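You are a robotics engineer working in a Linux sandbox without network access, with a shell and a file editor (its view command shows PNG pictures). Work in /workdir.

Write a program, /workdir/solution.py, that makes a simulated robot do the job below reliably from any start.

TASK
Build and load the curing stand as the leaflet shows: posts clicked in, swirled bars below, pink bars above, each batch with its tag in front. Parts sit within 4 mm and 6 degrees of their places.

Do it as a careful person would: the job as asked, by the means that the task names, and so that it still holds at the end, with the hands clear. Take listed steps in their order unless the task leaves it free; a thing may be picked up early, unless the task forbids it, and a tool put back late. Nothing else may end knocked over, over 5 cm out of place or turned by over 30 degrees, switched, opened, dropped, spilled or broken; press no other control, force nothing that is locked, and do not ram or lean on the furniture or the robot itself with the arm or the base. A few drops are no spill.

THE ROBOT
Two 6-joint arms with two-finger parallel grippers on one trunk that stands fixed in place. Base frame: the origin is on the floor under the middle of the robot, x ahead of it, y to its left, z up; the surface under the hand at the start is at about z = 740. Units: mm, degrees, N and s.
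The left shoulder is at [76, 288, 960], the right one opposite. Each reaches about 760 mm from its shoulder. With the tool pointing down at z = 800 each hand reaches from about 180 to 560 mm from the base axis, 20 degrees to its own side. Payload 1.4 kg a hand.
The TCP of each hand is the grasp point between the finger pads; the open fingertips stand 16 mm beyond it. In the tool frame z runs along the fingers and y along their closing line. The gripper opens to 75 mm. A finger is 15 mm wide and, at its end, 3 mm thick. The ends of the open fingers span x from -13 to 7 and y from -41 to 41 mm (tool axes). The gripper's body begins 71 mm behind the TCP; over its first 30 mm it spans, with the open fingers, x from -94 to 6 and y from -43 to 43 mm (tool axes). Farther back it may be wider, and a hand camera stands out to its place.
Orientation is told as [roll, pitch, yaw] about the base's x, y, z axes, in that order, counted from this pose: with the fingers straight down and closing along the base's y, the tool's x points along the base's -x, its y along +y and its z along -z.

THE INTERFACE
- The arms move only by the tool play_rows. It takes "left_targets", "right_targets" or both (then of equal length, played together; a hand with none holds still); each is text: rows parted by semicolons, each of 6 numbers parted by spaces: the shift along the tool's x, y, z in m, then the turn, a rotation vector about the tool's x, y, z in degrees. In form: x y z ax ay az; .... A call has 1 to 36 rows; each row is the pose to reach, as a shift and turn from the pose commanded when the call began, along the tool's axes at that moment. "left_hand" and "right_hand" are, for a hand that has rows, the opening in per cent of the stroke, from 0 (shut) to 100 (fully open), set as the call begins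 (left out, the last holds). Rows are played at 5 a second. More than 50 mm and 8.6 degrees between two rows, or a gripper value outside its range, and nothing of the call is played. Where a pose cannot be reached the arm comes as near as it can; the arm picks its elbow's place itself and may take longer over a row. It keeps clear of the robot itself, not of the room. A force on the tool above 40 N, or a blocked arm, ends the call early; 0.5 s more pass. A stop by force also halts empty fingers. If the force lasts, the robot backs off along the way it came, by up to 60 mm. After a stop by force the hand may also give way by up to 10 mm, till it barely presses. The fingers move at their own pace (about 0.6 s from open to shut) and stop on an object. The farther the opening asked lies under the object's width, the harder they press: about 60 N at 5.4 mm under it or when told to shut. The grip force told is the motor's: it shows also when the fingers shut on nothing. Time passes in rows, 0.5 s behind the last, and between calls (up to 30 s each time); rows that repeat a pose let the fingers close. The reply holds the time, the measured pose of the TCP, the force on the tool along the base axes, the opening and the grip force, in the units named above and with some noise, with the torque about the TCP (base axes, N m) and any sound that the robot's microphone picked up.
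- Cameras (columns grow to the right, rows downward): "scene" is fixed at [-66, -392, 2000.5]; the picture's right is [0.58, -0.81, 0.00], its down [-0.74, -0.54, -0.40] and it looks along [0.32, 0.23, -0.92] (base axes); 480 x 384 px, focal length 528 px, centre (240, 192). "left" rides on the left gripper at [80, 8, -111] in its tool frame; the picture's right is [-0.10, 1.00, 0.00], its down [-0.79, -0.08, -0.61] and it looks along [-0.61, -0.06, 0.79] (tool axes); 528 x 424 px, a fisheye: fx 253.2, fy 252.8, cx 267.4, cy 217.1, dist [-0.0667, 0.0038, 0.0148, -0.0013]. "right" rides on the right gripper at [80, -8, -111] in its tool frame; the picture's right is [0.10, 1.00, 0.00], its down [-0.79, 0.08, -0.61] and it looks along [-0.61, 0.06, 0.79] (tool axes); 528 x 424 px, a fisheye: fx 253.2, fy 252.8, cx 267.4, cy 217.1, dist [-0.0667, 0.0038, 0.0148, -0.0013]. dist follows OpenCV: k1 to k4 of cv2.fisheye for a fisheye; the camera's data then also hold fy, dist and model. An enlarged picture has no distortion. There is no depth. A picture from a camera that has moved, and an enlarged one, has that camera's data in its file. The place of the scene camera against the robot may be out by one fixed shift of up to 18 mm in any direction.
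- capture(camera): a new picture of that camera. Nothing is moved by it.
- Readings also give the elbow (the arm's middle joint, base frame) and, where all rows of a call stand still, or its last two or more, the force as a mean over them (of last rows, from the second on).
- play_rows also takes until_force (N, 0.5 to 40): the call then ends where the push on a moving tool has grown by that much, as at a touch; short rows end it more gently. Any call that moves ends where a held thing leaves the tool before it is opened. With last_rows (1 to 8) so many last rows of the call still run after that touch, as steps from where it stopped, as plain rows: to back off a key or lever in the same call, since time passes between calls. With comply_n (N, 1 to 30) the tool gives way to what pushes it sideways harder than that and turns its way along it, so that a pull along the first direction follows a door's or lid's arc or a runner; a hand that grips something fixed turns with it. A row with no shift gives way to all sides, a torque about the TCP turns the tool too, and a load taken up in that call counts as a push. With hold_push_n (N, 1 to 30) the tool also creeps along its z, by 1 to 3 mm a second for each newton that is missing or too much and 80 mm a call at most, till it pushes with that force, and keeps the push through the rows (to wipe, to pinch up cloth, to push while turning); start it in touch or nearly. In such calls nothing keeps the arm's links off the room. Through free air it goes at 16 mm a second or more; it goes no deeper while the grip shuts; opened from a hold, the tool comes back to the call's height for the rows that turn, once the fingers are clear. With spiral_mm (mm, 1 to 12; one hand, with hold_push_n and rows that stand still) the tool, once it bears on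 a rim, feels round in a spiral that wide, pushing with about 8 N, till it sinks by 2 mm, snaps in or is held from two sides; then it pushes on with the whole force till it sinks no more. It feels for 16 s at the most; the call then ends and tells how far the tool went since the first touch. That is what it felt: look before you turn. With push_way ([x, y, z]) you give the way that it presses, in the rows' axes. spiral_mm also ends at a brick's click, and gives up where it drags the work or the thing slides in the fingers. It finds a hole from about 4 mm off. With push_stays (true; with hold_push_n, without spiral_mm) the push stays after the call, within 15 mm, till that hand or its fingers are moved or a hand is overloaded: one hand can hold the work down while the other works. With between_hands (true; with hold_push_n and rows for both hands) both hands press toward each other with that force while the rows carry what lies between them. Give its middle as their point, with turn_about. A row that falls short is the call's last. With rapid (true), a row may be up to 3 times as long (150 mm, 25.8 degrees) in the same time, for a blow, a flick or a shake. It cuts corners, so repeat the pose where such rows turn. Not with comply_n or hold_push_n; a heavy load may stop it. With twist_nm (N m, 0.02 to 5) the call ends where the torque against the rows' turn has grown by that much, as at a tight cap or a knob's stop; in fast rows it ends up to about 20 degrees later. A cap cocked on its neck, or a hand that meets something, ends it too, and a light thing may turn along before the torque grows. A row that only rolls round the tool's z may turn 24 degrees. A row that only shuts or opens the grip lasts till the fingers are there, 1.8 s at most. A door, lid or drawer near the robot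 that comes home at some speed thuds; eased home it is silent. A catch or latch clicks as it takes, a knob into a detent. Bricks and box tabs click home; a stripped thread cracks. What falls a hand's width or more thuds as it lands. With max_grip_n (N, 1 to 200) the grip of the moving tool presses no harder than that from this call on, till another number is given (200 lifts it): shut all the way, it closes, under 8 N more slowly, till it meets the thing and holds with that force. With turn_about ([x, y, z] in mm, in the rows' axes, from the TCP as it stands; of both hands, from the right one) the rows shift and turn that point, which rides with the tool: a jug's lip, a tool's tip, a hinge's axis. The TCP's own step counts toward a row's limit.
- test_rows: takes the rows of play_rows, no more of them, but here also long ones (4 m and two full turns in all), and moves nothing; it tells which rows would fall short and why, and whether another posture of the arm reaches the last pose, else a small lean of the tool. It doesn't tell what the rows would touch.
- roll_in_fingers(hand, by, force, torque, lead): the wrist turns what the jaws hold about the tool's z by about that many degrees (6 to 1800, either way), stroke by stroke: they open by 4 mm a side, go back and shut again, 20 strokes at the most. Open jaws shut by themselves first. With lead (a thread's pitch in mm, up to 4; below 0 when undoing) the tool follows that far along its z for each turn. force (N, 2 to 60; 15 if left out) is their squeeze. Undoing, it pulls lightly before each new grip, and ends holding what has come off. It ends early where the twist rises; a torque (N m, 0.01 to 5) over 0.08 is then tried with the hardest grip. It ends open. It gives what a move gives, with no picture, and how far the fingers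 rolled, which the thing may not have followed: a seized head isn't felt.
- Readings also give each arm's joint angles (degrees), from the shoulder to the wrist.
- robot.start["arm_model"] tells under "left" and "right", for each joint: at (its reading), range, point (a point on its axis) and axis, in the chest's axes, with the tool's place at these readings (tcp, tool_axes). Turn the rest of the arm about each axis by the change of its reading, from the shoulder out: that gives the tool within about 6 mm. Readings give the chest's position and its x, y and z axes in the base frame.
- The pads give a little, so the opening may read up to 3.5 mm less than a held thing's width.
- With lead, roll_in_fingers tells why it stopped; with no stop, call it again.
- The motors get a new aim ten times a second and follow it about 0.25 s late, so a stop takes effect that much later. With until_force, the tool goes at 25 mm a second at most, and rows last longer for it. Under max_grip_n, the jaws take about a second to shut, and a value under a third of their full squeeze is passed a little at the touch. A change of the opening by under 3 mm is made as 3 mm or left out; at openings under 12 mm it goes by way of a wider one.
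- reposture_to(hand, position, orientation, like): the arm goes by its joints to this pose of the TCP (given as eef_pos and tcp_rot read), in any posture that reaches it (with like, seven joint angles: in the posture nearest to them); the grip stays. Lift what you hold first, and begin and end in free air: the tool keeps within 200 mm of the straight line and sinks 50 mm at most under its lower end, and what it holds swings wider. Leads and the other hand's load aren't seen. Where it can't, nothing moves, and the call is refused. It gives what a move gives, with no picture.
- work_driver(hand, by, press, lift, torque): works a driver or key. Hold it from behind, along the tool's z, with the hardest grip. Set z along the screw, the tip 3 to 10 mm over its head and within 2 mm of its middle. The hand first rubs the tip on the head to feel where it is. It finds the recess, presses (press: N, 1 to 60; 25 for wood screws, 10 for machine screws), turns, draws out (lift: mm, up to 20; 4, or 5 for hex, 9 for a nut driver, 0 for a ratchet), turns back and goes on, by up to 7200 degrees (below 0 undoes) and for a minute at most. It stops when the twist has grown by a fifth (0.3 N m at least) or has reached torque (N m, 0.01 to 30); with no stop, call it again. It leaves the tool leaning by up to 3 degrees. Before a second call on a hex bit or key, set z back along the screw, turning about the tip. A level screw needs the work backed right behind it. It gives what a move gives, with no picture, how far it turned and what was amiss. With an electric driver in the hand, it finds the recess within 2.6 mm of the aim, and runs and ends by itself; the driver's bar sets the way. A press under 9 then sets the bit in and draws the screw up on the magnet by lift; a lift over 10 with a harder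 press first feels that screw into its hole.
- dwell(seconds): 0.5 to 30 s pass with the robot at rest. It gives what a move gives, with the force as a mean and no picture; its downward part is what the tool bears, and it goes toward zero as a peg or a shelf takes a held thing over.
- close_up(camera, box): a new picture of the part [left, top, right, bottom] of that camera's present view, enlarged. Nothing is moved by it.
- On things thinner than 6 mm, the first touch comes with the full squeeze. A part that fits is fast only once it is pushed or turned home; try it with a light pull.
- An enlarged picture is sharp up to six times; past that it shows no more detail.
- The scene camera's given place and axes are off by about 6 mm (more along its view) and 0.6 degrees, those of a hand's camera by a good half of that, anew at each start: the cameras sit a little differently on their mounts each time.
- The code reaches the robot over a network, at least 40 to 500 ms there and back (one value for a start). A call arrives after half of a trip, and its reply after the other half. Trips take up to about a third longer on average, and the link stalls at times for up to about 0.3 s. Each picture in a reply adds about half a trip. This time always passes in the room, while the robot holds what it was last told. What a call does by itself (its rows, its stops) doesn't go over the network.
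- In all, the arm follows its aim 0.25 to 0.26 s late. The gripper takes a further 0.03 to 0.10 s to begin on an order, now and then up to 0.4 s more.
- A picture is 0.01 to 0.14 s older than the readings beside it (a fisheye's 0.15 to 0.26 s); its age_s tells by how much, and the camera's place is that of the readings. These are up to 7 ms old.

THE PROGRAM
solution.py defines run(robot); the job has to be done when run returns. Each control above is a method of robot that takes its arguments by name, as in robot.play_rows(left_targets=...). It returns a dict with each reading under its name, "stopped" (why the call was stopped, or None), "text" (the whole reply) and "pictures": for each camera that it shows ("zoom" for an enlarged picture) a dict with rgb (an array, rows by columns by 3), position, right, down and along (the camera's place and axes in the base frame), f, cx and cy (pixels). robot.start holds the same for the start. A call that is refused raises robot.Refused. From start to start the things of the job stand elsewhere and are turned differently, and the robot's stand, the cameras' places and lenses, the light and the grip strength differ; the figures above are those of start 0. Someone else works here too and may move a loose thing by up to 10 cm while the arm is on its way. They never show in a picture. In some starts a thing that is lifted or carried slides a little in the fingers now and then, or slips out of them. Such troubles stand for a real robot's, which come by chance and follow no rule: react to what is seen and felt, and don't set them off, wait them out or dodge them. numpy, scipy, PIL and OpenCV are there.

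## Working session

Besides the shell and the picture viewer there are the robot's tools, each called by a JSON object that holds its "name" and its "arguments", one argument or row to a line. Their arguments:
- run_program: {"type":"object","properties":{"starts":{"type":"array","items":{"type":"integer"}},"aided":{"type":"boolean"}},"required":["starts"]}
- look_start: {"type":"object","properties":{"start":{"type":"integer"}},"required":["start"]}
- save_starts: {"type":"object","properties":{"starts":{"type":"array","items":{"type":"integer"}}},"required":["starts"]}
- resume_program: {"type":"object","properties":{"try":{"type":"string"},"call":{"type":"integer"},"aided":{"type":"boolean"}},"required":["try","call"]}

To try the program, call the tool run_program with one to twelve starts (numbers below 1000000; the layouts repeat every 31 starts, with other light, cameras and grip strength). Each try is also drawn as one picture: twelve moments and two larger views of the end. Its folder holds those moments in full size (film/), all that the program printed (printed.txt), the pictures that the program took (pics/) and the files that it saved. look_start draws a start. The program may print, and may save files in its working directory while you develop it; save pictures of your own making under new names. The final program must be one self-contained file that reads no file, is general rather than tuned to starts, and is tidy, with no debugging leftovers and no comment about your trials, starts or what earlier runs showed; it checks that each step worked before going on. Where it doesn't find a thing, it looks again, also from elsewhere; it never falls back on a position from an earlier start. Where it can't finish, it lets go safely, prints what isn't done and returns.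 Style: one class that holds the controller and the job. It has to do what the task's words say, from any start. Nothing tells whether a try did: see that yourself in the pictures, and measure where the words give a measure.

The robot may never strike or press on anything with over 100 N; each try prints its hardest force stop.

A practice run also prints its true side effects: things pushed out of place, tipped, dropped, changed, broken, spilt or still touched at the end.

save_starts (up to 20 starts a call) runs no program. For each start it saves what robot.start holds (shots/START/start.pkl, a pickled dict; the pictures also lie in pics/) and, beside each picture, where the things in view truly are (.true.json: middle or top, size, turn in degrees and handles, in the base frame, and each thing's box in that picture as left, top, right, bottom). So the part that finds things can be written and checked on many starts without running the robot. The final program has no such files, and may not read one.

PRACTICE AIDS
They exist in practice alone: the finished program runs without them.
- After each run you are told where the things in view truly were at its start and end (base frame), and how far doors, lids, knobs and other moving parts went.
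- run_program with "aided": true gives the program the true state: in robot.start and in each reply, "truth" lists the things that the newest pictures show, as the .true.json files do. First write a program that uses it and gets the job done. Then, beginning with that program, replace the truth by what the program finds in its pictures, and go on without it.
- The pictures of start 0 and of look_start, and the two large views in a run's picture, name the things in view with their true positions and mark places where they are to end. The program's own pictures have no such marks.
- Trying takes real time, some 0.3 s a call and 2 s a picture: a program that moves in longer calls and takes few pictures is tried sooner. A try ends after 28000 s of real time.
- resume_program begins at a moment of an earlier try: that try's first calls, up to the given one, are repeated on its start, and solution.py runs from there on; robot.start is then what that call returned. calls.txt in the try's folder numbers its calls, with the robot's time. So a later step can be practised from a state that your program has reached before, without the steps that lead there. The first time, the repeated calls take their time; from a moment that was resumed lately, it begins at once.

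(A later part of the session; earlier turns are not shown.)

```bash
cd /workdir && cat parts/c_seeing.py
```

```text
# ---------------------------------------------------------------- the controller and the job

# What the filter holds for an arm: joint offsets, their change with reach and height, a shift of the
# shoulder, a turn of the tool, and a rest that holds only near the latest picture.
ARM_SPREAD = np.r_[0.7, [2.0] * 5, [0.3] * 6, 2, 2, 3, [0.3] * 3, [1.3] * 3, [0.3] * 3]
ARM_STATES = len(ARM_SPREAD)
LYING = np.array([1, 1, 0.003, 0.001, 0.001, 0.2])      # relative freedom of a thing on a level support
MAP_STEP = 2.0
STIFFNESS = np.array([80, 80, 80, 12, 12, 12])          # of the joints, in N m per radian
PULSE_GAIN = 0.6        # a pulse moves a joint by this share of what it asks beyond the friction
LOST_AIM = np.diag(np.array([3, 3, 3, 0.7, 0.7, 0.7]) ** 2)     # doubt about the commanded pose at the start or after a stop
REACHES = (22, 5, 4, 3, 2, 2, 2)        # pixels scanned in the rounds of a fit; the first is a rough search

REST = {hand: pose((300, 420 * SIDE[hand], 970), DOWN) for hand in SIDE}
# How a part is handled: its width between the fingers, its weight, the grip's height in its frame and force, how far
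# the fingers rise to clear it, how deep it sits, how far its underside lies below its origin, the room wanted round the
# fingers, the miss allowed over its seat, how far it may be off when seen anew where it stood and in the fingers,
# the steps in which its seat is sought, and whether its seat is so narrow that it takes enlarged pictures.
BAR_STYLE = Bag(width=28, weight=1.3, height=13, force=30, clear=42, depth=9, foot=BAR[2], room=4,
                slack=np.array([0.9, 0.7, 2.5, 1.5, 1.2, 0.6]), spread=np.array([2.5, 2.5, 0.75, 0.25, 0.25, 2]),
                play=np.array([2, 0.4, 3, 0.4, 2.5, 0.4]), stride=(2.2, 1.2), narrow=False)
TAG_STYLE = Bag(width=50, weight=0, height=13, force=15, clear=34, depth=12, foot=TAG[2], room=2.5,
                slack=np.array([0.3, 0.35, 2.5, 1.5, 1.5, 0.5]), spread=np.array([1.5, 1.5, 0.3, 0.3, 2, 1.5]),
                play=np.array([0.03, 0.4, 3, 1.5, 2.5, 0.4]), stride=(0.35, 0.5), narrow=True)
FACE_STYLE = Bag(**{**vars(TAG_STYLE), 'width': 3, 'force': 10, 'room': 4})      # a tag held by its faces, not by its edges
STYLES = {'swirled bar': BAR_STYLE, 'pink bar': BAR_STYLE, 'swirl tag': TAG_STYLE, 'rose tag': TAG_STYLE,
          'post': Bag(width=16, weight=0.15, height=POST_BODY - 18, force=200, clear=60, depth=PEG_DOWN, foot=PEG_DOWN, room=4,
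                      slack=np.array([0.6, 0.5, 2.5, 1.5, 1.5, 4]), spread=np.array([1.5, 1.5, 0.2, 0.1, 0.1, 0.01]),
                      play=np.array([0.03, 0.4, 3, 0.3, 0.25, 0.01]), stride=(0.7, 0.9), narrow=True),
          'green shelf': Bag(width=16, weight=2.0, height=14, force=200, clear=30, depth=PEG_UP, foot=0, room=1.5,
                             slack=np.array([0.45, 0.45, 2.5, 0.6, 1.2, 0.2]), spread=None,
                             play=np.array([2, 0.5, 2.5, 1, 2.5, 0.5]), stride=(0.6, 0.8), narrow=False)}
# The share of its outline that has to be borne out for a part to count as seen.
PROOF = {'swirled bar': 0.7, 'pink bar': 0.66, 'swirl tag': 0.7, 'rose tag': 0.66, 'post': 0.55, 'green shelf': 0.66}
PARTS = {'swirled bar': 6, 'swirl tag': 1, 'post': 4, 'green shelf': 1, 'pink bar': 6, 'rose tag': 1}
BATCH = {'left': 'swirled bar', 'right': 'pink bar'}
GRASP_SLACK = np.array([1.0, 1.0, 2.0, 1.5, 1.5, 1.2])
POST_LEAN, POST_SHORT = 15.0, 0.8       # a post lands leaning ahead by this angle, this far short of the hole's middle
BAR_AHEAD = 1.0         # a bar is lined up so far ahead, since it draws back as it comes down
SEARCH = np.array([(0, 0), (1, 0), (-1, 0), (2, 0), (-2, 0), (0, 1), (0, -1), (1, -1), (-1, 1), (1, 1), (-1, -1), (0, 0)])
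CAGE = 7.0              # an opening within which a tag is free but cannot topple
HOVER = 4.0             # height over a seat's mouth at which a part is lined up


class Trouble(Exception):
    """A step did not work out; missing is the part, if any, that has to be looked for."""

    def __init__(self, message, missing=None):
        super().__init__(message)
        self.missing = missing


class Job:
    def __init__(self, robot):
        self.robot, self.reply = robot, robot.start
        self.aim = {hand: self.reading(hand) for hand in SIDE}
        self.nominal_mount = {hand: inv(self.reading(hand)) @ self.camera_pose(robot.start['pictures'][hand])
                              for hand in SIDE}
        self.mount = dict(self.nominal_mount)
        self.last_look = dict(self.aim)
        self.aim_doubt = {hand: LOST_AIM for hand in SIDE}
        self.stickiness = {hand: np.array([0.2, 0.05, 0, 0, 0, 0.05]) for hand in SIDE}
        self.parts, self.task = [], Bag(hand='right')
        self.bottom, self.green, self.rack = self.marks = [
            self.new_part(kind) for kind in ('bottom shelf', 'green shelf', 'rack')]
        self.table = Bag(T=None, number=len(self.marks))
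        self.cov = np.diag(np.r_[ARM_SPREAD, ARM_SPREAD, np.zeros(6 * len(self.marks) + 6)] ** 2)
        self.state = np.zeros(len(self.cov))
        self.keep_out = [(np.eye(4), np.array([((0, -2000, 0), (2000, 2000, TABLE - 1))]))]

    def new_part(self, kind, T=None):
        """T is the part's pose, grip its pose in the hand that holds it, seat its pose on the base that carries it."""
        self.parts.append(Bag(kind=kind, style=STYLES.get(kind), T=T, hand=None, grip=None, base=None, seat=None,
                              stripes=None, failed=[], done=False, number=len(self.parts)))
        return self.parts[-1]

    # ------------------------------------------------------------ where the hands truly are

    def reading(self, hand):
        turn = Rotation.from_euler('xyz', self.reply[hand + '_tcp_rot'], degrees=True).as_matrix()
        return pose(self.reply[hand + '_eef_pos'], turn @ DOWN)

    def angles(self, hand):
        swing, lift, _, elbow, pitch, sway, roll = self.reply[hand + '_joint angles']
        return np.array([-SIDE[hand] * swing, lift, elbow, pitch, SIDE[hand] * (sway - 90), SIDE[hand] * roll])

    def opening(self, hand):
        return self.reply[hand + '_opening']

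    @staticmethod
    def camera_pose(picture):
        u, _, vt = np.linalg.svd(np.c_[picture['right'], picture['down'], picture['along']])
        return pose(picture['position'], u @ vt)

    def arm_states(self, hand):
        return np.arange(ARM_STATES) + ARM_STATES * (hand == 'right')

    def mark_states(self, mark):
        return np.arange(6) + 2 * ARM_STATES + 6 * mark.number

    def error_rows(self, hand, read):
        """The matrix that turns the filter's state into the step from a read pose to the true one."""
        J = chain(hand, joints(hand, read))[1]
        reach = (np.hypot(*(read[:2, 3] - shoulder(hand)[:2])) - 400) / 150
        rows = np.zeros((6, len(self.state)))
        rows[:, self.arm_states(hand)] = np.c_[J, J[:, 1:4] * reach, J[:, 1:4] * (read[2, 3] - 900) / 100,
                                               np.eye(6)[:, :3], np.eye(6)[:, 3:] @ read[:3, :3], np.eye(6)]
        return rows

    def true_pose(self, hand, read=None):
        read = self.reading(hand) if read is None else read
        return nudged(read, self.error_rows(hand, read) @ self.state)

    def read_pose(self, hand, T):
        """What the arm reads when the tool is truly at T."""
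        read = T
        for _ in range(3):
            read = nudged(read, offset(self.true_pose(hand, read), T))
        return read

    def doubt(self, mark, spread, afresh=False):
        """Widens the filter's doubt about a landmark's pose; afresh drops all it knew of it."""
        k = self.mark_states(mark)
        if afresh:
            self.cov[k], self.cov[:, k] = 0, 0
        self.cov[k, k] += np.asarray(spread) ** 2

    def pin_table(self):
        """Gives the table the frame of the bottom shelf as it lies now, so that what is learnt later moves both alike."""
        source = np.arange(len(self.state))
        source[self.mark_states(self.table)] = self.mark_states(self.bottom)
        self.table.T, self.cov = self.bottom.T, self.cov[np.ix_(source, source)]

    # ------------------------------------------------------------ seeing

    def view_from(self, hand, picture):
        gains = white_balance(picture['rgb'])
        return Bag(hand=hand, read=self.reading(hand), tool=self.true_pose(hand), mount=self.mount[hand], gains=gains,
                   opening=self.opening(hand), image=softened(picture['rgb']) * gains, lens=picture)

    def enlarged(self, view, point):
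        """The view's surroundings of a point, three times as large."""
        u, v = (int(n) for n in np.clip(pixels_of(view, point), 88, np.array(view.image.shape[1::-1]) - 88))
        picture = self.robot.close_up(camera=view.hand, box=[u - 88, v - 88, u + 88, v + 88])['pictures']['zoom']
        mount = view.mount @ pose(R=(inv(self.camera_pose(view.lens)) @ self.camera_pose(picture))[:3, :3])
        return Bag(**{**vars(view), 'mount': mount, 'image': softened(picture['rgb']) * view.gains, 'lens': picture})

    def capture(self, hand):
        return self.view_from(hand, self.robot.capture(camera=hand)['pictures'][hand])

    def look(self, hand):
        view = self.capture(hand)
        self.register(view)
        return view

    def calibrate(self, views):
        """Finds where a camera sits on its hand from the outline of the fingers."""
        nominal = mount = self.nominal_mount[views[0].hand]
        prior = np.diag(np.array([3, 2, 4, 0.25, 0.25, 0.25]) ** -2.0)
        for reach in (12, 9, 6, 3, 2, 2):
            bare = [Bag(image=view.image, lens=view.lens, tool=np.eye(4), mount=mount) for view in views]
            steps, J = map(np.concatenate, zip(*(self.scan(b, placed(inv(mount), finger_outline(view.opening)), mount, reach)
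                                                 for b, view in zip(bare, views))))
            mount = nudged(mount, improvement(steps, -J, prior, offset(nominal, mount))[0])
        self.mount[views[0].hand] = mount
        for view in views:
            view.mount = mount

    def pose_in(self, view, part):
        if part.hand is None:
            return part.T
        return (view.tool if part.hand == view.hand else self.true_pose(part.hand)) @ part.grip

    def clear_sight(self, view, points, own=None, behind=0.0):
        """Which points show in the view, not hidden by the hand or by a part other than own."""
        eye = (view.tool @ view.mount)[:3, 3]
        clear = in_picture(view, points)
        covers = [(view.tool, hand_boxes(view.opening), 1.5)]
        covers += [(self.pose_in(view, part), BOXES[part.kind], 1.5) for part in self.parts
                   if part is not own and part.T is not None and own is not False]
        for T, boxes, grow in covers:
            back = inv(T)
            clear[clear] = ~crosses(apply(back, points[clear]), apply(back, eye), boxes, grow, behind)
        return clear

    def showing(self, view, part, T):
        """The samples of a part's outline, in its own frame, that the view shows with the part at T."""
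        eye = apply(inv(T), (view.tool @ view.mount)[:3, 3])
        rows = outline(part.kind, eye)
        if part.stripes is not None:
            rows = np.r_[rows[np.abs(rows[:, 4]) < 0.5], part.stripes]
        if part.kind != 'post':
            rows = rows[~crosses(rows[:, :3], eye, BOXES[part.kind], -0.5)]
        return rows[self.clear_sight(view, apply(T, rows[:, :3]), part, 3.0)]

    def find_foot(self, view, bar):
        """Corrects the grip of a bar that still stands on the table: its near end begins at the outermost edge."""
        T, (x, _, z) = view.tool @ bar.grip, BAR
        T[2, 3] = TABLE + np.abs(T[2, :3]) @ BAR
        steps, J = self.scan(self.enlarged(view, apply(T, (-x, 0, -z))), line((-x, -10, -z), (-x, 10, -z), (-1, 0, -1), ANY, 1), T, 27)
        peak = peaks(np.median(steps, 0)[None])[0]
        pixels = (np.nonzero(peak >= min(8, peak.max()))[0][-1] - len(peak) // 2) / 2
        shift = pixels / (J[:, :3].mean(0) @ T[:3, 0])
        self.note('foot', T[2, 3] - (view.tool @ bar.grip)[2, 3], shift)
        bar.grip = inv(view.tool) @ T @ pose((shift if abs(shift) < 5 else 0, 0, 0))

    def learn_stripes(self, view, bar):
        """Takes the stripes of a held bar as its outline, in place of the cross edges that they look like."""
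        T, (x, _, z), rows = view.tool @ bar.grip, BAR, []
        for y, sense in product((-9, -3, 3, 9), (-1, 1)):
            rows += [line((-x, y, 2 - z), (-x, y, z - 3), (0, 0, sense), BRIGHT, 0.4), line((3 - x, y, z), (x - 3, y, z), (sense, 0, 0), BRIGHT, 0.5)]
        rows = np.vstack(rows)
        rows[:, 3:6] = 0, 1, 0
        steps = self.scan(view, rows, T, 1)[0]
        rows = rows[(steps.argmax(1) == 3) & (steps[:, 3] > 8) & self.clear_sight(view, apply(T, rows[:, :3]), bar)]
        bar.stripes = rows if len(rows) > 20 else None

    @staticmethod
    def scan(view, rows, T, reach):
        """The colour steps across outline samples placed at T, and their pixels' gradients for a step of T."""
        rows = placed(T, rows)
        steps, gradient = edge_steps(view, rows, reach)
        return steps, lever(rows[:, :3], T[:3, 3], gradient)

    def fit(self, views, part, start, spread, pivot=None):
        """The part's pose by its outline, and the share of that outline which the pictures bear out.

        The spread tells how far it may be from start, along its own axes and turned about its origin or a pivot."""
        root = np.kron(np.eye(2), start[:3, :3]) * spread
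        if pivot is not None:
            root[:3, 3:] = np.radians(np.cross(root[3:, 3:].T, start[:3, 3] - pivot)).T
        T, support, cov = start, 0.0, root @ root.T
        for k, reach in enumerate(REACHES):
            if k in (0, 1, 3):
                shown = [(view, rows) for view in views for rows in [self.showing(view, part, T)] if len(rows)]
            if sum(len(rows) for _, rows in shown) < 12:
                return start, 0.0
            steps, J = map(np.concatenate, zip(*(self.scan(view, rows, T, reach) for view, rows in shown)))
            if k == 0:
                T = nudged(T, consensus(steps, J, cov))
            else:
                T = nudged(T, improvement(steps, J, np.linalg.inv(cov), offset(start, T))[0])
                support = borne_out(steps).mean()
        return T, support

    def top_view(self, view, grid):
        """The view laid onto a grid of points, and where the hand and the picture's rim leave it clear."""
        coarse = grid[::2, ::2]
        clear = self.clear_sight(view, coarse.reshape(-1, 3), False).reshape(coarse.shape[:2]).astype(np.uint8)
        return (cv2.GaussianBlur(sample(view.image, pixels_of(view, grid)), (0, 0), 0.6),
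                cv2.erode(clear, None).repeat(2, 0).repeat(2, 1)[:len(grid), :grid.shape[1]])

    def search(self, views, kind, start, span, turns, count=1):
        """The likeliest poses of a level part within span (x, y) of start, by the outline of its top."""
        rows = placed(pose(R=start[:3, :3]), outline(kind, start[2, :3] * 1e5 + 1e-3))
        rows = rows[rows[:, 2] > rows[:, 2].max() - 2]
        wooden = kind in SHELF_OUTLINE or kind == 'rack'
        radius = int(np.linalg.norm(rows[:, :2], axis=1).max() / MAP_STEP) + 5
        xs, ys = (np.arange(-n, n + 1) * MAP_STEP for n in np.array(span) // MAP_STEP + radius)
        grid = np.stack(np.meshgrid(xs, ys, [rows[:, 2].mean()], indexing='ij'), -1)[:, :, 0] + start[:3, 3]
        edges, seen, tint = 0, 1e-3, np.ones(grid.shape[:2])
        for view in views:
            top, clear = self.top_view(view, grid)
            slope = np.gradient(top, axis=0) + 1j * np.gradient(top, axis=1)
            if wooden:
                step = -slope @ rows[0, 9:12]
            else:
                step = (slope ** 2).mean(2) + 1.5 * (slope[..., 0] - slope[..., 2]) ** 2
                tint = np.minimum(tint, np.where(clear, unlike_table(top), 1))
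            weight = clear * unit((view.tool @ view.mount)[:3, 3] - grid)[..., 2] ** 4
            edges, seen = edges + weight * step / (np.abs(step) + (12 if wooden else 30)), seen + weight
        edges, tint = edges / seen, cv2.morphologyEx(tint, cv2.MORPH_CLOSE, np.ones((5, 5)))
        field = cv2.GaussianBlur(np.dstack([edges.real, edges.imag, tint * (seen > 2e-3)]).astype(np.float32), (0, 0), 0.8)
        scores = []
        for turn in turns:
            turned = placed(pose(R=rz(turn)), rows)
            out = unit(turned[:, 6:8])
            way = (out @ [1, 1j]) ** (1 if wooden else 2)
            kernel = np.zeros((2 * radius + 1, 2 * radius + 1, 3), np.float32)
            for shift, value in ((0, np.c_[way.real, way.imag, 0 * way.real]), (-3, [0, 0, 1.5 * (not wooden)]), (4, [0, 0, -1.5 * (not wooden)])):
                np.add.at(kernel, tuple(np.round((turned[:, :2] + shift * out).T / MAP_STEP).astype(int) + radius), value)
            scores.append(cv2.matchTemplate(field, kernel, cv2.TM_CCORR))
        best, which, poses = np.max(scores, 0), np.argmax(scores, 0), []
        for _ in range(count):
            i, j = np.unravel_index(best.argmax(), best.shape)
            poses.append(nudged(start, np.r_[xs[i + radius], ys[j + radius], 0, 0, 0, turns[which[i, j]]]))
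            best[max(i - 4, 0):i + 5, max(j - 4, 0):j + 5] = -np.inf
        return poses

    def register(self, view, guesses=None):
        """Fits the landmarks in a view and updates the filter with them; says which bore the fit out."""
        hand, near = view.hand, self.arm_states(view.hand)[-6:]
        keep = np.exp(-np.linalg.norm(offset(self.last_look[hand], view.read) * [1, 1, 1, 3, 3, 3]) / 120 - 0.03)
        self.last_look[hand] = view.read
        self.state[near] *= keep
        self.cov[near] *= keep
        self.cov[:, near] *= keep
        self.cov[near, near] += (1 - keep ** 2) * ARM_SPREAD[-6:] ** 2
        marks = [mark for mark in self.marks if mark.T is not None and mark.hand is None]
        for mark in marks:
            self.doubt(mark, (0.05 if mark is self.rack else 0.15) * LYING)
        marks, G, before, step, after, support = self.agree(view, marks, guesses or {}, 0.3)
        if not marks:
            bars = [part for part in self.parts if part.base is self.table and part.T is not None and 'bar' in part.kind]
            bars.sort(key=lambda bar: -len(self.showing(view, bar, bar.T)))
            marks, G, before, step, after, support = self.agree(view, bars[:3], {}, 0.55)
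        gain = self.cov @ G.T @ np.linalg.inv(before)
        self.state += gain @ step
        self.cov -= gain @ (before - after) @ gain.T
        for mark in self.marks + [self.table]:
            k = self.mark_states(mark)
            if mark.T is not None:
                mark.T, self.state[k] = nudged(mark.T, self.state[k]), 0
        self.carry_along()
        view.tool = nudged(view.read, G[:6] @ (self.state - gain @ step) + step[:6])
        view.support = {mark.kind: share for mark, share in zip(marks, support)}

    def carry_along(self):
        for part in self.parts[len(self.marks):]:
            if part.base is not None and part.T is not None:
                part.T = part.base.T @ part.seat

    def agree(self, view, marks, guesses, least):
        """Aligns the view with those of the parts that it bears out; a part that is no landmark counts as roughly known."""
        while True:
            G, noise = self.error_rows(view.hand, view.read), [0.15, 0.15, 0.15, 0.06, 0.06, 0.06]
            for mark in marks:
                if mark.number < len(self.marks):
                    G, noise = np.r_[G, np.eye(len(self.state))[self.mark_states(mark)]], noise + [0.05] * 3 + [0.02] * 3
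                else:
                    rows = riding(mark.T[:3, 3] - self.table.T[:3, 3]) @ np.eye(len(self.state))[self.mark_states(self.table)]
                    G, noise = np.r_[G, rows], noise + [2, 2, 0.2, 0.1, 0.1, 1]
            before = G @ self.cov @ G.T + np.diag(np.square(noise))
            step, after, support = self.align(view, marks, guesses, before)
            if min(support, default=1) >= least:
                return marks, G, before, step, after, support
            marks = [mark for mark, share in zip(marks, support) if share >= least]

    def align(self, view, marks, guesses, before):
        """The steps of the tool and the landmarks that best explain a view, their covariance and support."""
        expected, prior = self.error_rows(view.hand, view.read) @ self.state, np.linalg.inv(before)
        step = np.concatenate([np.zeros(6)] + [offset(m.T, guesses.get(m.kind, m.T)) for m in marks])
        for k, reach in enumerate((9, 7, 5) + REACHES[1:] if guesses else REACHES):
            view.tool = nudged(view.read, expected + step[:6])
            poses = [nudged(mark.T, step[6 * i + 6:6 * i + 12]) for i, mark in enumerate(marks)]
            if k in (0, 1, 3):
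                shown = [self.showing(view, mark, T) for mark, T in zip(marks, poses)]
            used = [i for i, rows in enumerate(shown) if len(rows) >= 25]
            if not used:
                return 0 * step, before, [0.0] * len(marks)
            scans = [self.scan(view, shown[i], poses[i], reach) for i in used]
            steps, own = map(np.concatenate, zip(*scans))
            owner = np.repeat(used, [len(shown[i]) for i in used])
            arms = np.array([T[:3, 3] - view.tool[:3, 3] for T in poses])[owner]
            J = np.hstack([-own - np.c_[0 * arms, np.radians(np.cross(arms, own[:, :3]))]]
                          + [own * (owner == i)[:, None] for i in range(len(marks))])
            if reach == REACHES[0]:
                step = step + consensus(steps, J, before)
            else:
                change, after = improvement(steps, J, prior, step)
                step = step + change
        return step, after, [borne_out(steps)[owner == i].mean() if i in used else 0.0 for i in range(len(marks))]

    def colours(self, views, T, points):
        """The colours, from all views that show them, of points given in the frame T."""
        points = apply(T, points)
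        return np.concatenate([sample(v.image, pixels_of(v, points)[None])[0][self.clear_sight(v, points, False)]
                               for v in views])

    def find_shelves(self, view):
        """Poses for the shelves that a view shows well, told apart by their end blocks."""
        guesses = {}
        ends = [(x, y, SHELF_TOP) for x in range(-24, 25, 8) for y in (-158, -150, 150, 158)]
        for T in self.search([view], 'green shelf', pose((380, 0, TABLE)), (220, 260), np.arange(-21, 22, 3), 14):
            T, support = self.fit([view], self.green, T, [4, 4, 5, 2, 2, 1.5])
            dots = self.colours([view], T, ends)
            for kind, fits in (('green shelf', dots[:, 1] > dots[:, 0] + 12), ('bottom shelf', dots[:, 0] > dots[:, 2] + 45)):
                if len(dots) < 7 or support < 0.45 or fits.mean() < 0.75:
                    continue
                score = support * len(self.showing(view, self.green, T)) ** 0.5
                if score > guesses.get(kind, (0, None))[0]:
                    guesses[kind] = score, T
        return {kind: T for kind, (_, T) in guesses.items()}

    def adopt(self, view, guesses):
        """Registers a view from guessed poses; a landmark that is new or far from its place starts afresh."""
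        for mark in self.marks:
            if mark.kind in guesses:
                T = guesses[mark.kind]
                allowed = 8 + 4 * np.sqrt((lambda G: (G @ self.cov @ G.T).diagonal())(self.error_rows(view.hand, view.read))[:3].sum())
                if mark.T is None or np.linalg.norm(offset(mark.T, T)[:2]) > allowed:
                    mark.T = pose((*T[:2, 3], TABLE + (RACK[2] if mark is self.rack else 0)), rz(heading(T)))
                    self.doubt(mark, 50 * LYING, afresh=True)
        self.register(view, guesses)

    def find_rack(self, view):
        start = pose((*apply(self.bottom.T, (120, 0, 0))[:2], TABLE + RACK[2]))
        fits = [self.fit([view], self.rack, T, 9 * LYING) for T in self.search([view], 'rack', start, (70, 120), np.arange(-15, 16, 2), 4)]
        T, support = max(fits, key=lambda fit: fit[1])
        return {'rack': T} if support > 0.5 else {}

    def occupied(self, points, but=None):
        """Whether one of the points lies in a known part."""
        return any(inside(points, part.T, BOXES[part.kind]).any() for part in self.parts
                   if part is not but and part.T is not None and part.hand is None)

    def candidates(self, views, kind, start, span, spread):
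        """(support, kind, pose) of what is shaped like a bar or a tag near start and is no known part, best first."""
        half, found = BOXES[kind][0, 1], []
        body, top = lattice((8 - half).clip(None, 0), (half - 8).clip(0), 12), lattice((-35, -9, 30), (35, 9, 30), 6)
        shape = Bag(kind='swirled bar' if 'bar' in kind else kind, stripes=None)

        def looks_like(T):
            return soap_kind(self.colours(views, T, top)) if 'bar' in kind else kind

        for T in self.search(views, shape.kind, start, span, np.arange(-90, 90, 6), 100):
            if not self.occupied(apply(T, body)) and looks_like(T):
                T, support = self.fit(views, shape, T, spread)
                if support > PROOF.get(looks_like(T), 1) + 0.08:
                    found.append((support, looks_like(T), T))
        return sorted(found, key=lambda item: -item[0])
```

```bash
cd /workdir && cat parts/d_moving.py
```

```text
    # ------------------------------------------------------------ moving

    def note(self, *words):
        pass

    def play(self, hand, aims, opening=None, **options):
        """Commands the tool through the poses, one to a row; False where the robot stopped on the way."""
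        skin_points = hand_points(round(max(self.opening(hand), opening or 0)))
        if opening is not None:
            options[hand + '_hand'] = float(np.clip(opening / 0.75, 0, 100))
        aims = list(aims)
        for _ in range(len(aims) // 12 + 6):
            path = [self.aim[hand]]
            while aims and len(path) <= 36:
                step = offset(path[-1], aims[0])
                share = 1 / (int(max(np.linalg.norm(step[:3]) / 44, np.linalg.norm(step[3:]) / 8.3)) + 1)
                aim = aims.pop(0) if share == 1 else nudged(path[-1], share * step)
                intrusion = np.clip(1 - gap(apply(aim, skin_points), ROBOT), 0, 5)
                path.append(pose((intrusion, 0, 0)) @ aim)
            rows = [offset(np.eye(4), inv(path[0]) @ aim) * [1e-3, 1e-3, 1e-3, 1, 1, 1] for aim in path[1:]]
            options[hand + '_targets'] = ';'.join(' '.join('%.5f' % v for v in row) for row in rows)
            self.reply = self.robot.play_rows(**options)
            short = re.search(r'out of reach.*?row (\d+)', self.reply['text'])
            way = np.linalg.norm(offset(path[0], path[-1]) * [1, 1, 1, 3, 3, 3])
            self.aim[hand], self.aim_doubt[hand] = path[-1], self.aim_doubt[hand] + LOST_AIM * (0.002 + way / 4000)
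            if short or self.reply['stopped']:
                self.aim[hand], self.aim_doubt[hand] = self.reading(hand), 4 * LOST_AIM
            if 'heard' in self.reply['text'] or self.reply['stopped']:
                self.note('STOP', self.reply['stopped'], [l for l in self.reply['text'].split('\n') if 'heard' in l], self.opening(hand))
            self.check_hold(hand)
            if self.reply['stopped']:
                return False
            if short:
                self.note('SHORT', len(path) - 1, [l[55:] for l in self.reply['text'].split('\n') if 'out of reach' in l])
                aims = path[int(short[1]) + 2:] + aims
            if not aims:
                break
        return True

    def check_hold(self, hand):
        part = self.held(hand)
        if part and (self.opening(hand) < 0.5 * part.style.width or 'left the tool' in (self.reply['stopped'] or '')):
            part.T, part.hand = self.true_pose(hand) @ part.grip, None
            raise Trouble('the %s slipped out' % part.kind, part)

    def posture(self, hand, T, least_bend=0.0):
        return joints(hand, self.read_pose(hand, T), least_bend)

    def aim_for(self, hand, q, lead=0.0, push=(0, 0, 0)):
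        """The command, led by some degrees, under which the arm rests at q and pushes so with the foot of its load."""
        part, (T, J), torque = self.held(hand), chain(hand, q), 0
        if part:
            style = part.style
            arm = T[:3, :3] @ apply(part.grip, (0, 0, -style.foot))
            torque = (np.degrees(J[:3].T) @ np.add(push, (0, 0, style.weight)) + J[3:].T @ np.cross(arm, push)) / 1000
        return chain(hand, q + lead + np.degrees(torque / STIFFNESS))[0]

    def correct_aim(self, hand, lack, scatter):
        """Learns where the commanded pose truly is from the degrees by which joints fell short of their places."""
        H, P = np.linalg.inv(chain(hand, self.angles(hand))[1]), self.aim_doubt[hand]
        gain = P @ H.T @ np.linalg.inv(H @ P @ H.T + np.diag(scatter ** 2))
        change = gain @ lack
        change /= max(np.abs(change / np.sqrt(P.diagonal())).max() / 2.5, 1)
        self.aim[hand], self.aim_doubt[hand] = nudged(self.aim[hand], -change), P - gain @ H @ P

    def glide(self, hand, targets, pace=35.0, opening=None, by_joints=False, push=(0, 0, 0)):
        """Moves the tool through true poses, on straight lines or by its joints, leading each by its friction."""
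        corners = [self.reading(hand)] + [self.read_pose(hand, T) for T in targets]
        mark, sense, aims = joints(hand, corners[0]), np.zeros(6), []
        for A, B in zip(corners, corners[1:]):
            step, a, b = offset(A, B), joints(hand, A), joints(hand, B)
            n = int(1.5 * max(np.linalg.norm(step[:3]) / pace, np.linalg.norm(step[3:]) / 6, np.abs(b - a).max() / 7)) + 2
            for u in np.minimum(np.arange(1, n + 2) / n, 1):
                u = u * u * (3 - 2 * u)
                q = a + u * (b - a) if by_joints else joints(hand, nudged(A, step * u))
                moved = np.abs(q - mark) > 0.06
                sense, mark = np.where(moved, np.sign(q - mark), sense), np.where(moved, q, mark)
                aims.append(self.aim_for(hand, q, sense * friction(q), push))
        arrived = self.play(hand, aims, opening)
        self.note('glide', hand, offset(corners[-1], self.reading(hand)), 'q', q, q - self.angles(hand), sense)
        if arrived and by_joints:
            self.correct_aim(hand, q - self.angles(hand), np.where(sense, 0.2, 0.8))
        return arrived

    def misses(self, hand, goal, tip, swing):
        """The miss of a point of the tool from its place in the read pose goal, and the joints' effect on it.

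        With swing the sideways miss is taken from the arc that the shoulder alone would describe."""
        now, J = self.reading(hand), chain(hand, self.angles(hand))[1]
        rows = riding(now[:3, :3] @ tip)
        arc = rows[:3] @ J[:, 1]
        rows[:2] -= swing * np.outer(arc[:2] / arc[2], rows[2])
        return rows @ offset(now, goal), rows @ J

    def pulse(self, hand, step):
        """Turns the joints by a small step with a short pulse, after which friction holds them."""
        q = self.angles(hand)
        pulse = np.sign(step) * (friction(q) + self.stickiness[hand]) + step / PULSE_GAIN
        if not self.play(hand, [self.aim_for(hand, q, pulse)] * 2 + [self.aim_for(hand, q + step)]):
            return False
        lack = (q + step - self.angles(hand)) / PULSE_GAIN
        self.pulsed(hand, q, step, pulse)
        self.correct_aim(hand, lack, np.where(step, 0.3 + 0.5 * np.abs(step), 1.5))
        self.stickiness[hand] = np.clip(self.stickiness[hand] + 0.25 * np.clip(lack * np.sign(step), -0.4, 0.4), -0.4, 0.6)
        return True

    def shoulder_turn(self, hand, q, height):
        """The step of the joints that lifts the tool by the shoulder alone."""
        return np.eye(6)[1] * height / chain(hand, q)[1][2, 1]

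    def trim(self, hand, T, slack, tip=PAD, swing=False, pulses=20):
        """Pulses the joints until the tool is at a true pose.

        All joints make the rough steps; the light ones of the wrist make the fine ones."""
        goal, trace = self.read_pose(hand, T), []
        for _ in range(pulses):
            miss, J = self.misses(hand, goal, tip, swing)
            share = np.abs(miss) / slack
            trace.append('%.1f%s' % (share.max(), 'xyzrpw'[share.argmax()]))
            if share.max() < 1:
                break
            if share[2:5].max() > 1 or np.abs(miss[:2]).max() > 2.2:
                J = J / [[1.5], [1.5], [2], [0.5], [0.5], [0.5]]
                step = np.linalg.solve(J.T @ J + 0.3 * np.eye(6), J.T @ (miss / [1.5, 1.5, 2, 0.5, 0.5, 0.5]))
                step[np.abs(step) < 0.15] = 0
                trace[-1] += '*'
            else:
                step = np.r_[0, 0, 0, np.linalg.solve(J[[0, 1, 5], 3:], (miss * (share > 0.6))[[0, 1, 5]])]
                step[np.abs(step) < 0.3 * np.abs(step).max()] = 0
            if not self.pulse(hand, step / max(np.abs(step).max() / 1.5, 1)):
                break
        self.note('trim', hand, ' '.join(trace), offset(goal, self.reading(hand)), 'st', self.stickiness[hand])

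    def pulsed(self, *a):
        pass

    def swung(self, hand, T, height):
        """The true pose that lies so much higher than T by a turn of the shoulder alone."""
        q = self.posture(hand, T)
        return self.true_pose(hand, chain(hand, q + self.shoulder_turn(hand, q, height))[0])

    def swing(self, hand, height):
        """Raises or lowers the tool by the shoulder alone: friction holds the other joints, so the way is exact."""
        q = self.angles(hand)
        turn = self.shoulder_turn(hand, q, height)
        lead = np.sign(turn) * friction(q)
        return self.play(hand, [self.aim_for(hand, q, lead + u * turn) for u in (0.3, 0.55, 0.75, 0.9, 1, 1)])

    def press(self, hand, q, forces):
        """Pushes straight down from the posture q with one force after the other."""
        return self.play(hand, [self.aim_for(hand, q, push=(0, 0, -force)) for force in forces])

    def set_fingers(self, hand, opening, force=None):
        options = {} if force is None else {'max_grip_n': force}
        self.play(hand, [self.aim[hand]] * (2 if opening else 6), opening, **options)

    # ------------------------------------------------------------ finding a way

    def reaches(self, hand, T, margin=6.0):
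        return joint_margin(self.posture(hand, T)) >= margin

    def obstacles(self, but=None):
        return solids([(part.T, HULLS[part.kind]) for part in self.parts
                       if part.T is not None and part.hand is None and part is not but] + self.keep_out)

    def clearance(self, hand, T, carried, obstacles, berth=0.0):
        """How far points carried by the tool at T stay from the obstacles, and from a berth round the robot."""
        points = apply(T, carried)
        room = gap(points, obstacles)
        return min(room, gap(apply(self.read_pose(hand, T), carried), ROBOT) - berth) if points[:, 0].min() < 210 else room

    def route(self, hand, start, goal, carried, obstacles):
        """The corners of a clear and low way by the joints from start to goal; None if there is none.

        It passes higher than a bar stands and keeps 14 mm from everything, except near its ends."""
        ends = [(T[:3, 3], min(self.clearance(hand, T, carried, obstacles) - 2.5, 1.5)) for T in (start, goal)]

        def tool_at(q):
            return self.true_pose(hand, chain(hand, q)[0])

        def passable(a, b):
            step = offset(tool_at(a), tool_at(b))
            n = int(max(np.linalg.norm(step[:3]) / 10, np.linalg.norm(step[3:]) / 4)) + 1
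            for k in sorted(range(1, n + 1), key=lambda k: k % 4):
                T = tool_at(a + (b - a) * k / n)
                needed = min(14, *(least + 0.2 * np.linalg.norm(T[:2, 3] - p[:2]) for p, least in ends))
                if self.clearance(hand, T, carried, obstacles) < needed:
                    return False
            return True

        def lifts(T, height):
            """Postures over T at a height: straight up, or leaning or drawn aside, as far as the arm reaches.

            The shoulder had best turn plainly one way on the descent, or its friction is not foreseen."""
            outward, low = unit((T[:3, 3] - shoulder(hand)) * [1, 1, 0]), self.posture(hand, T)
            ahead, lean = np.eye(6)[0], np.r_[0, 0, 0, np.cross(outward, [0, 0, 1])]
            for step in (0 * lean, 15 * lean, 30 * ahead, -30 * ahead, 30 * lean, 15 * lean - 40 * ahead, 70 * ahead):
                q = self.posture(hand, nudged(raised(T, max(height - T[2, 3], 0)), step), 24).clip(JOINT_LOW, JOINT_HIGH)
                plain = np.r_[q[0], low[1] - 4, q[2:]]
                if height > T[2, 3] + 20 and abs(low[1] - q[1]) < 4 and passable(low, plain):
                    yield plain
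                if passable(low, q):
                    yield q

        heights = [start[2, 3], goal[2, 3]]
        if np.linalg.norm(offset(start, goal)[:2]) > 40:
            heights += [TABLE + 2 * BAR[2] + 10 - (carried @ T[2, :3]).min() for T in (start, goal)]
        for height in np.arange(min(max(heights), 1000), 1030, 20):
            ups = list(islice(lifts(start, height), 3))
            for down in islice(lifts(goal, height), 3 if ups else 0):
                for up in ups:
                    if passable(up, down):
                        corners = [start, tool_at(up), tool_at(down), goal]
                        return [B for A, B in zip(corners, corners[1:]) if np.abs(offset(A, B)).max() > 1] or [goal]
        return None

    def held(self, hand):
        return next((part for part in self.parts if part.hand == hand), None)

    @staticmethod
    def loaded_hand(part, grip):
        """Points on the skin of the hand and of the part that it holds."""
        return np.vstack([hand_points(part.style.width)] + [apply(grip, skin(low, high, 14)) for low, high in BOXES[part.kind]])

    def travel(self, hand, goal, opening=None):
        """Takes the tool, with what it holds, round everything to a true pose."""
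        other = 'left' if hand == 'right' else 'right'
        if np.linalg.norm(self.true_pose(other)[:3, 3] - REST[other][:3, 3]) > 40 and goal is not REST[hand]:
            self.travel(other, REST[other])
        if opening and opening < self.opening(hand) - 3:
            self.set_fingers(hand, opening)
        part = self.held(hand)
        carried = self.loaded_hand(part, part.grip) if part else hand_points(opening or round(self.opening(hand)))
        corners = self.route(hand, self.true_pose(hand), goal, carried, self.obstacles())
        if corners is None:
            raise Trouble('the %s hand finds no clear way' % hand)
        if not self.glide(hand, corners, 30 if part else 40, opening, by_joints=True):
            raise Trouble('the %s hand was stopped: %s' % (hand, self.reply['stopped']))
```

```bash
cd /workdir && cat parts/e_job.py
```

```text
    # ------------------------------------------------------------ finding the parts

    def look_from(self, hand, place, yaw=0.0, tilt=0.0, opening=None):
        """A view from a place, or from the nearest one toward the resting place that the arm reaches."""
        T = pose(place, tool_turn(yaw, tilt))
        for _ in range(40):
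            if self.reaches(hand, T, 8):
                break
            T = nudged(T, np.r_[8 * unit((REST[hand][:3, 3] - T[:3, 3]) * [1, 1, 0]), 0, 0, 0])
        self.travel(hand, T, opening)
        return self.capture(hand)

    def survey_shelves(self, hand):
        first = self.view_from(hand, self.robot.start['pictures'][hand])
        first.opening = self.robot.start[hand + '_opening']
        middle = 0.0 if self.bottom.T is None else self.bottom.T[1, 3]
        for x, y in ((340, 50), (320, -70), (320, 160), (400, 50), (270, 50)):
            view = self.look_from(hand, (x, middle + y * SIDE[hand], 985), opening=75)
            self.calibrate([first, view])
            self.adopt(view, self.find_shelves(view))
            if view.support.get('bottom shelf', 0) > 0.7 and self.green.T is not None:
                return
        raise Trouble('the shelves were not found')

    def survey_rack(self, hand):
        for x, y in ((45, 70), (20, 0), (60, 130)):
            view = self.look_from(hand, (*apply(self.bottom.T, (x, y * SIDE[hand], 0))[:2], 915), tilt=22)
            self.register(view)
            if self.rack.T is None and (guess := self.find_rack(view)):
                self.adopt(view, guess)
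            if self.rack.T is not None:
                return view
        raise Trouble('the rack was not found')

    def survey_bars(self, kind, hand):
        """Looks along the table on the hand's side, and further afield while bars are missing."""
        bars, views = [part for part in self.parts if part.kind == kind and not part.done], []
        for bar in bars:
            bar.T = bar.stripes = None
        for y, xs in ((215, (70, -60, -180)), (310, (-150, -30, 70)), (120, (100, -30, -160))):
            for x in xs:
                place = self.bottom.T[:2, 3] + (x, y * SIDE[hand])
                views.append(self.look_from(hand, (*place, 915 if y > 200 else 960), -80 * SIDE[hand], opening=75))
                self.register(views[-1])
            start = pose((410, self.bottom.T[1, 3] + (y + 35) * SIDE[hand], TABLE + BAR[2]))
            for support, seen, T in self.candidates(views, kind, start, (270, 150), 2.5 * LYING * [1, 1, 1, 1, 1, 5]):
                if bars and seen == kind and not self.occupied(apply(T, lattice(3 - BAR, BAR - 3, 12))):
                    self.note('bar', kind, support, T[:2, 3], heading(T))
                    self.set_at(bars.pop(), self.table, T)
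            if not bars:
                return
        raise Trouble('a %s was not found' % kind, bars[0])

    def views_round(self, hand, place, distance):
        """Views toward a place and round it, from farther off or leaning where there is no room or reach above it."""
        bearing = np.degrees(np.arctan2(*(place - shoulder(hand))[1::-1]))
        for x, y, turn in ((0, 0, 0), (0, 70, -45), (0, -70, 45), (70, 0, 0), (-70, 0, 0)):
            tools = (pose(place + (x, y, 0), tool_turn(bearing + turn, tilt)) @ pose((0, 0, -distance - more))
                     for more, tilt in product((0, 40, 80), (0, -10, 10, -20, 20, 30, 40, 50)))
            tool = next((T for T in tools if self.reaches(hand, T) and self.clearance(hand, T, hand_points(75), self.obstacles()) > 18), None)
            if tool is not None:
                self.travel(hand, tool, None if self.held(hand) else 75)
                yield self.look(hand)

    def refind_mark(self, mark, hand):
        """Looks for a shelf or the rack that has been moved or has fallen."""
        others = [other.T[:3, 3] for other in self.marks if other is not mark]
        levels = [TABLE + (RACK[2] if mark is self.rack else 0)]
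        if mark is self.green and mark.T[2, 3] > TABLE + POST_BODY:
            levels.append(TABLE + SHELF_TOP + POST_BODY)
        for view in self.views_round(hand, mark.T[:3, 3], 235):
            if view.support.get(mark.kind, 0) < 0.75:
                trials = [T for z in levels for T in self.search([view], mark.kind, pose((*mark.T[:2, 3], z), rz(heading(mark.T))),
                                                                 (200, 140), np.arange(-45, 46, 3), 14)]
                fits = [(*self.fit([view], mark, T, [4, 4, 3, 1.5, 1.5, 1.5]), T[2, 3]) for T in trials
                        if np.linalg.norm(others - T[:3, 3], axis=1).min() > 70]
                T, support, z = max(fits, key=lambda fit: fit[1] * len(self.showing(view, mark, fit[0])) ** 0.5, default=(None, 0, 0))
                self.note('refind', mark.kind, support, None if T is None else offset(mark.T, T))
                if support > 0.5:
                    mark.T = pose((*T[:2, 3], z), rz(heading(T)))
                    self.doubt(mark, 50 * LYING, afresh=True)
                    self.carry_along()
                    self.register(view, {mark.kind: T})
            if view.support.get(mark.kind, 0) >= 0.75:
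                return
        raise Trouble('the %s was not found again' % mark.kind)

    def refind_part(self, part, hand):
        """Looks for a bar or a tag that has been moved or has fallen: where it was, on the table and on the shelves."""
        if part.base is self.rack:
            return self.refind_mark(self.rack, hand)
        last, views, foot, loose = part.T, [], part.style.foot, (2.5, 2.5, 4, 6, 4, 2.5)
        part.T = part.stripes = None
        grounds = [(self.table, TABLE + foot, (2.5, 2.5, 0.01, 0.01, 1, 2.5))]
        if 'bar' in part.kind:
            grounds += [(shelf, shelf.T[2, 3] + 12 + foot, loose) for shelf in (self.bottom, self.green)]
        for view in self.views_round(hand, np.r_[last[:2, 3], TABLE + foot], 160):
            views.append(view)
            if len(views) < 3:
                continue
            found = [(*self.fit(views, part, last, loose), part.base)] if part.base else []
            found += [(T, support - 0.08 * (base is not self.table), base) for base, z, spread in grounds
                      for support, kind, T in self.candidates(views, part.kind, pose((*last[:2, 3], z), rz(heading(last))), (150, 150), spread)
                      if kind == part.kind and (base is self.table or (np.abs(apply(inv(base.T), T[:3, 3])[:2]) < (57, 170)).all())]
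            T, support, base = max(found, key=lambda item: item[1], default=(None, 0, None))
            self.note('refound', part.kind, support, None if T is None else offset(last, T))
            if support > PROOF[part.kind] + 0.05:
                return self.set_at(part, base, T)
        if 'bar' not in part.kind:
            raise Trouble('the %s was not found again' % part.kind)
        self.survey_bars(part.kind, 'left' if part.kind == BATCH['left'] else 'right')

    def of_kind(self, kind):
        return [part for part in self.parts if part.kind == kind and part.T is not None]

    @staticmethod
    def set_in(part, base, seat):
        part.T, part.base, part.seat = base.T @ seat, base, seat

    def set_at(self, part, base, T):
        self.set_in(part, base, inv(base.T) @ T)

    def survey(self):
        rack_views = []
        self.rest()
        for hand in ('left', 'right'):
            self.survey_shelves(hand)
            rack_views.append(self.survey_rack(hand))
            if hand == 'left':
                self.pin_table()
                for y in RACK_POSTS:
                    self.set_in(self.new_part('post'), self.rack, pose((0, y, RACK[2] - 2)))
            for _ in POCKETS:
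                self.new_part(BATCH[hand])
            self.survey_bars(BATCH[hand], hand)
        seats = [pose((0, y, 15)) for y in RACK_TAGS]
        face = lattice((-1.5, -20, 0), (-1.5, 20, 16), 4)
        seats.sort(key=lambda seat: np.median(self.colours(rack_views, self.rack.T @ seat, face) @ PINK[:3]))
        for kind, seat in zip(('swirl tag', 'rose tag'), seats):
            self.set_in(self.new_part(kind), self.rack, seat)
        self.fence()

    def fence(self):
        """Keeps the hands off the leaflet, which leans back behind all the parts, and off the next workplace."""
        foot = max(self.rack.T[0, 3] + 50, *(part.T[0, 3] + 15 for part in self.parts))
        self.keep_out += [(pose((foot, self.bottom.T[1, 3], TABLE), ry(30)), np.array([((0, -300, 40), (60, 300, 330))], float)),
                         (pose(self.bottom.T[:3, 3]), np.array([((-260, -700, 0), (200, -415, 70))], float))]
```

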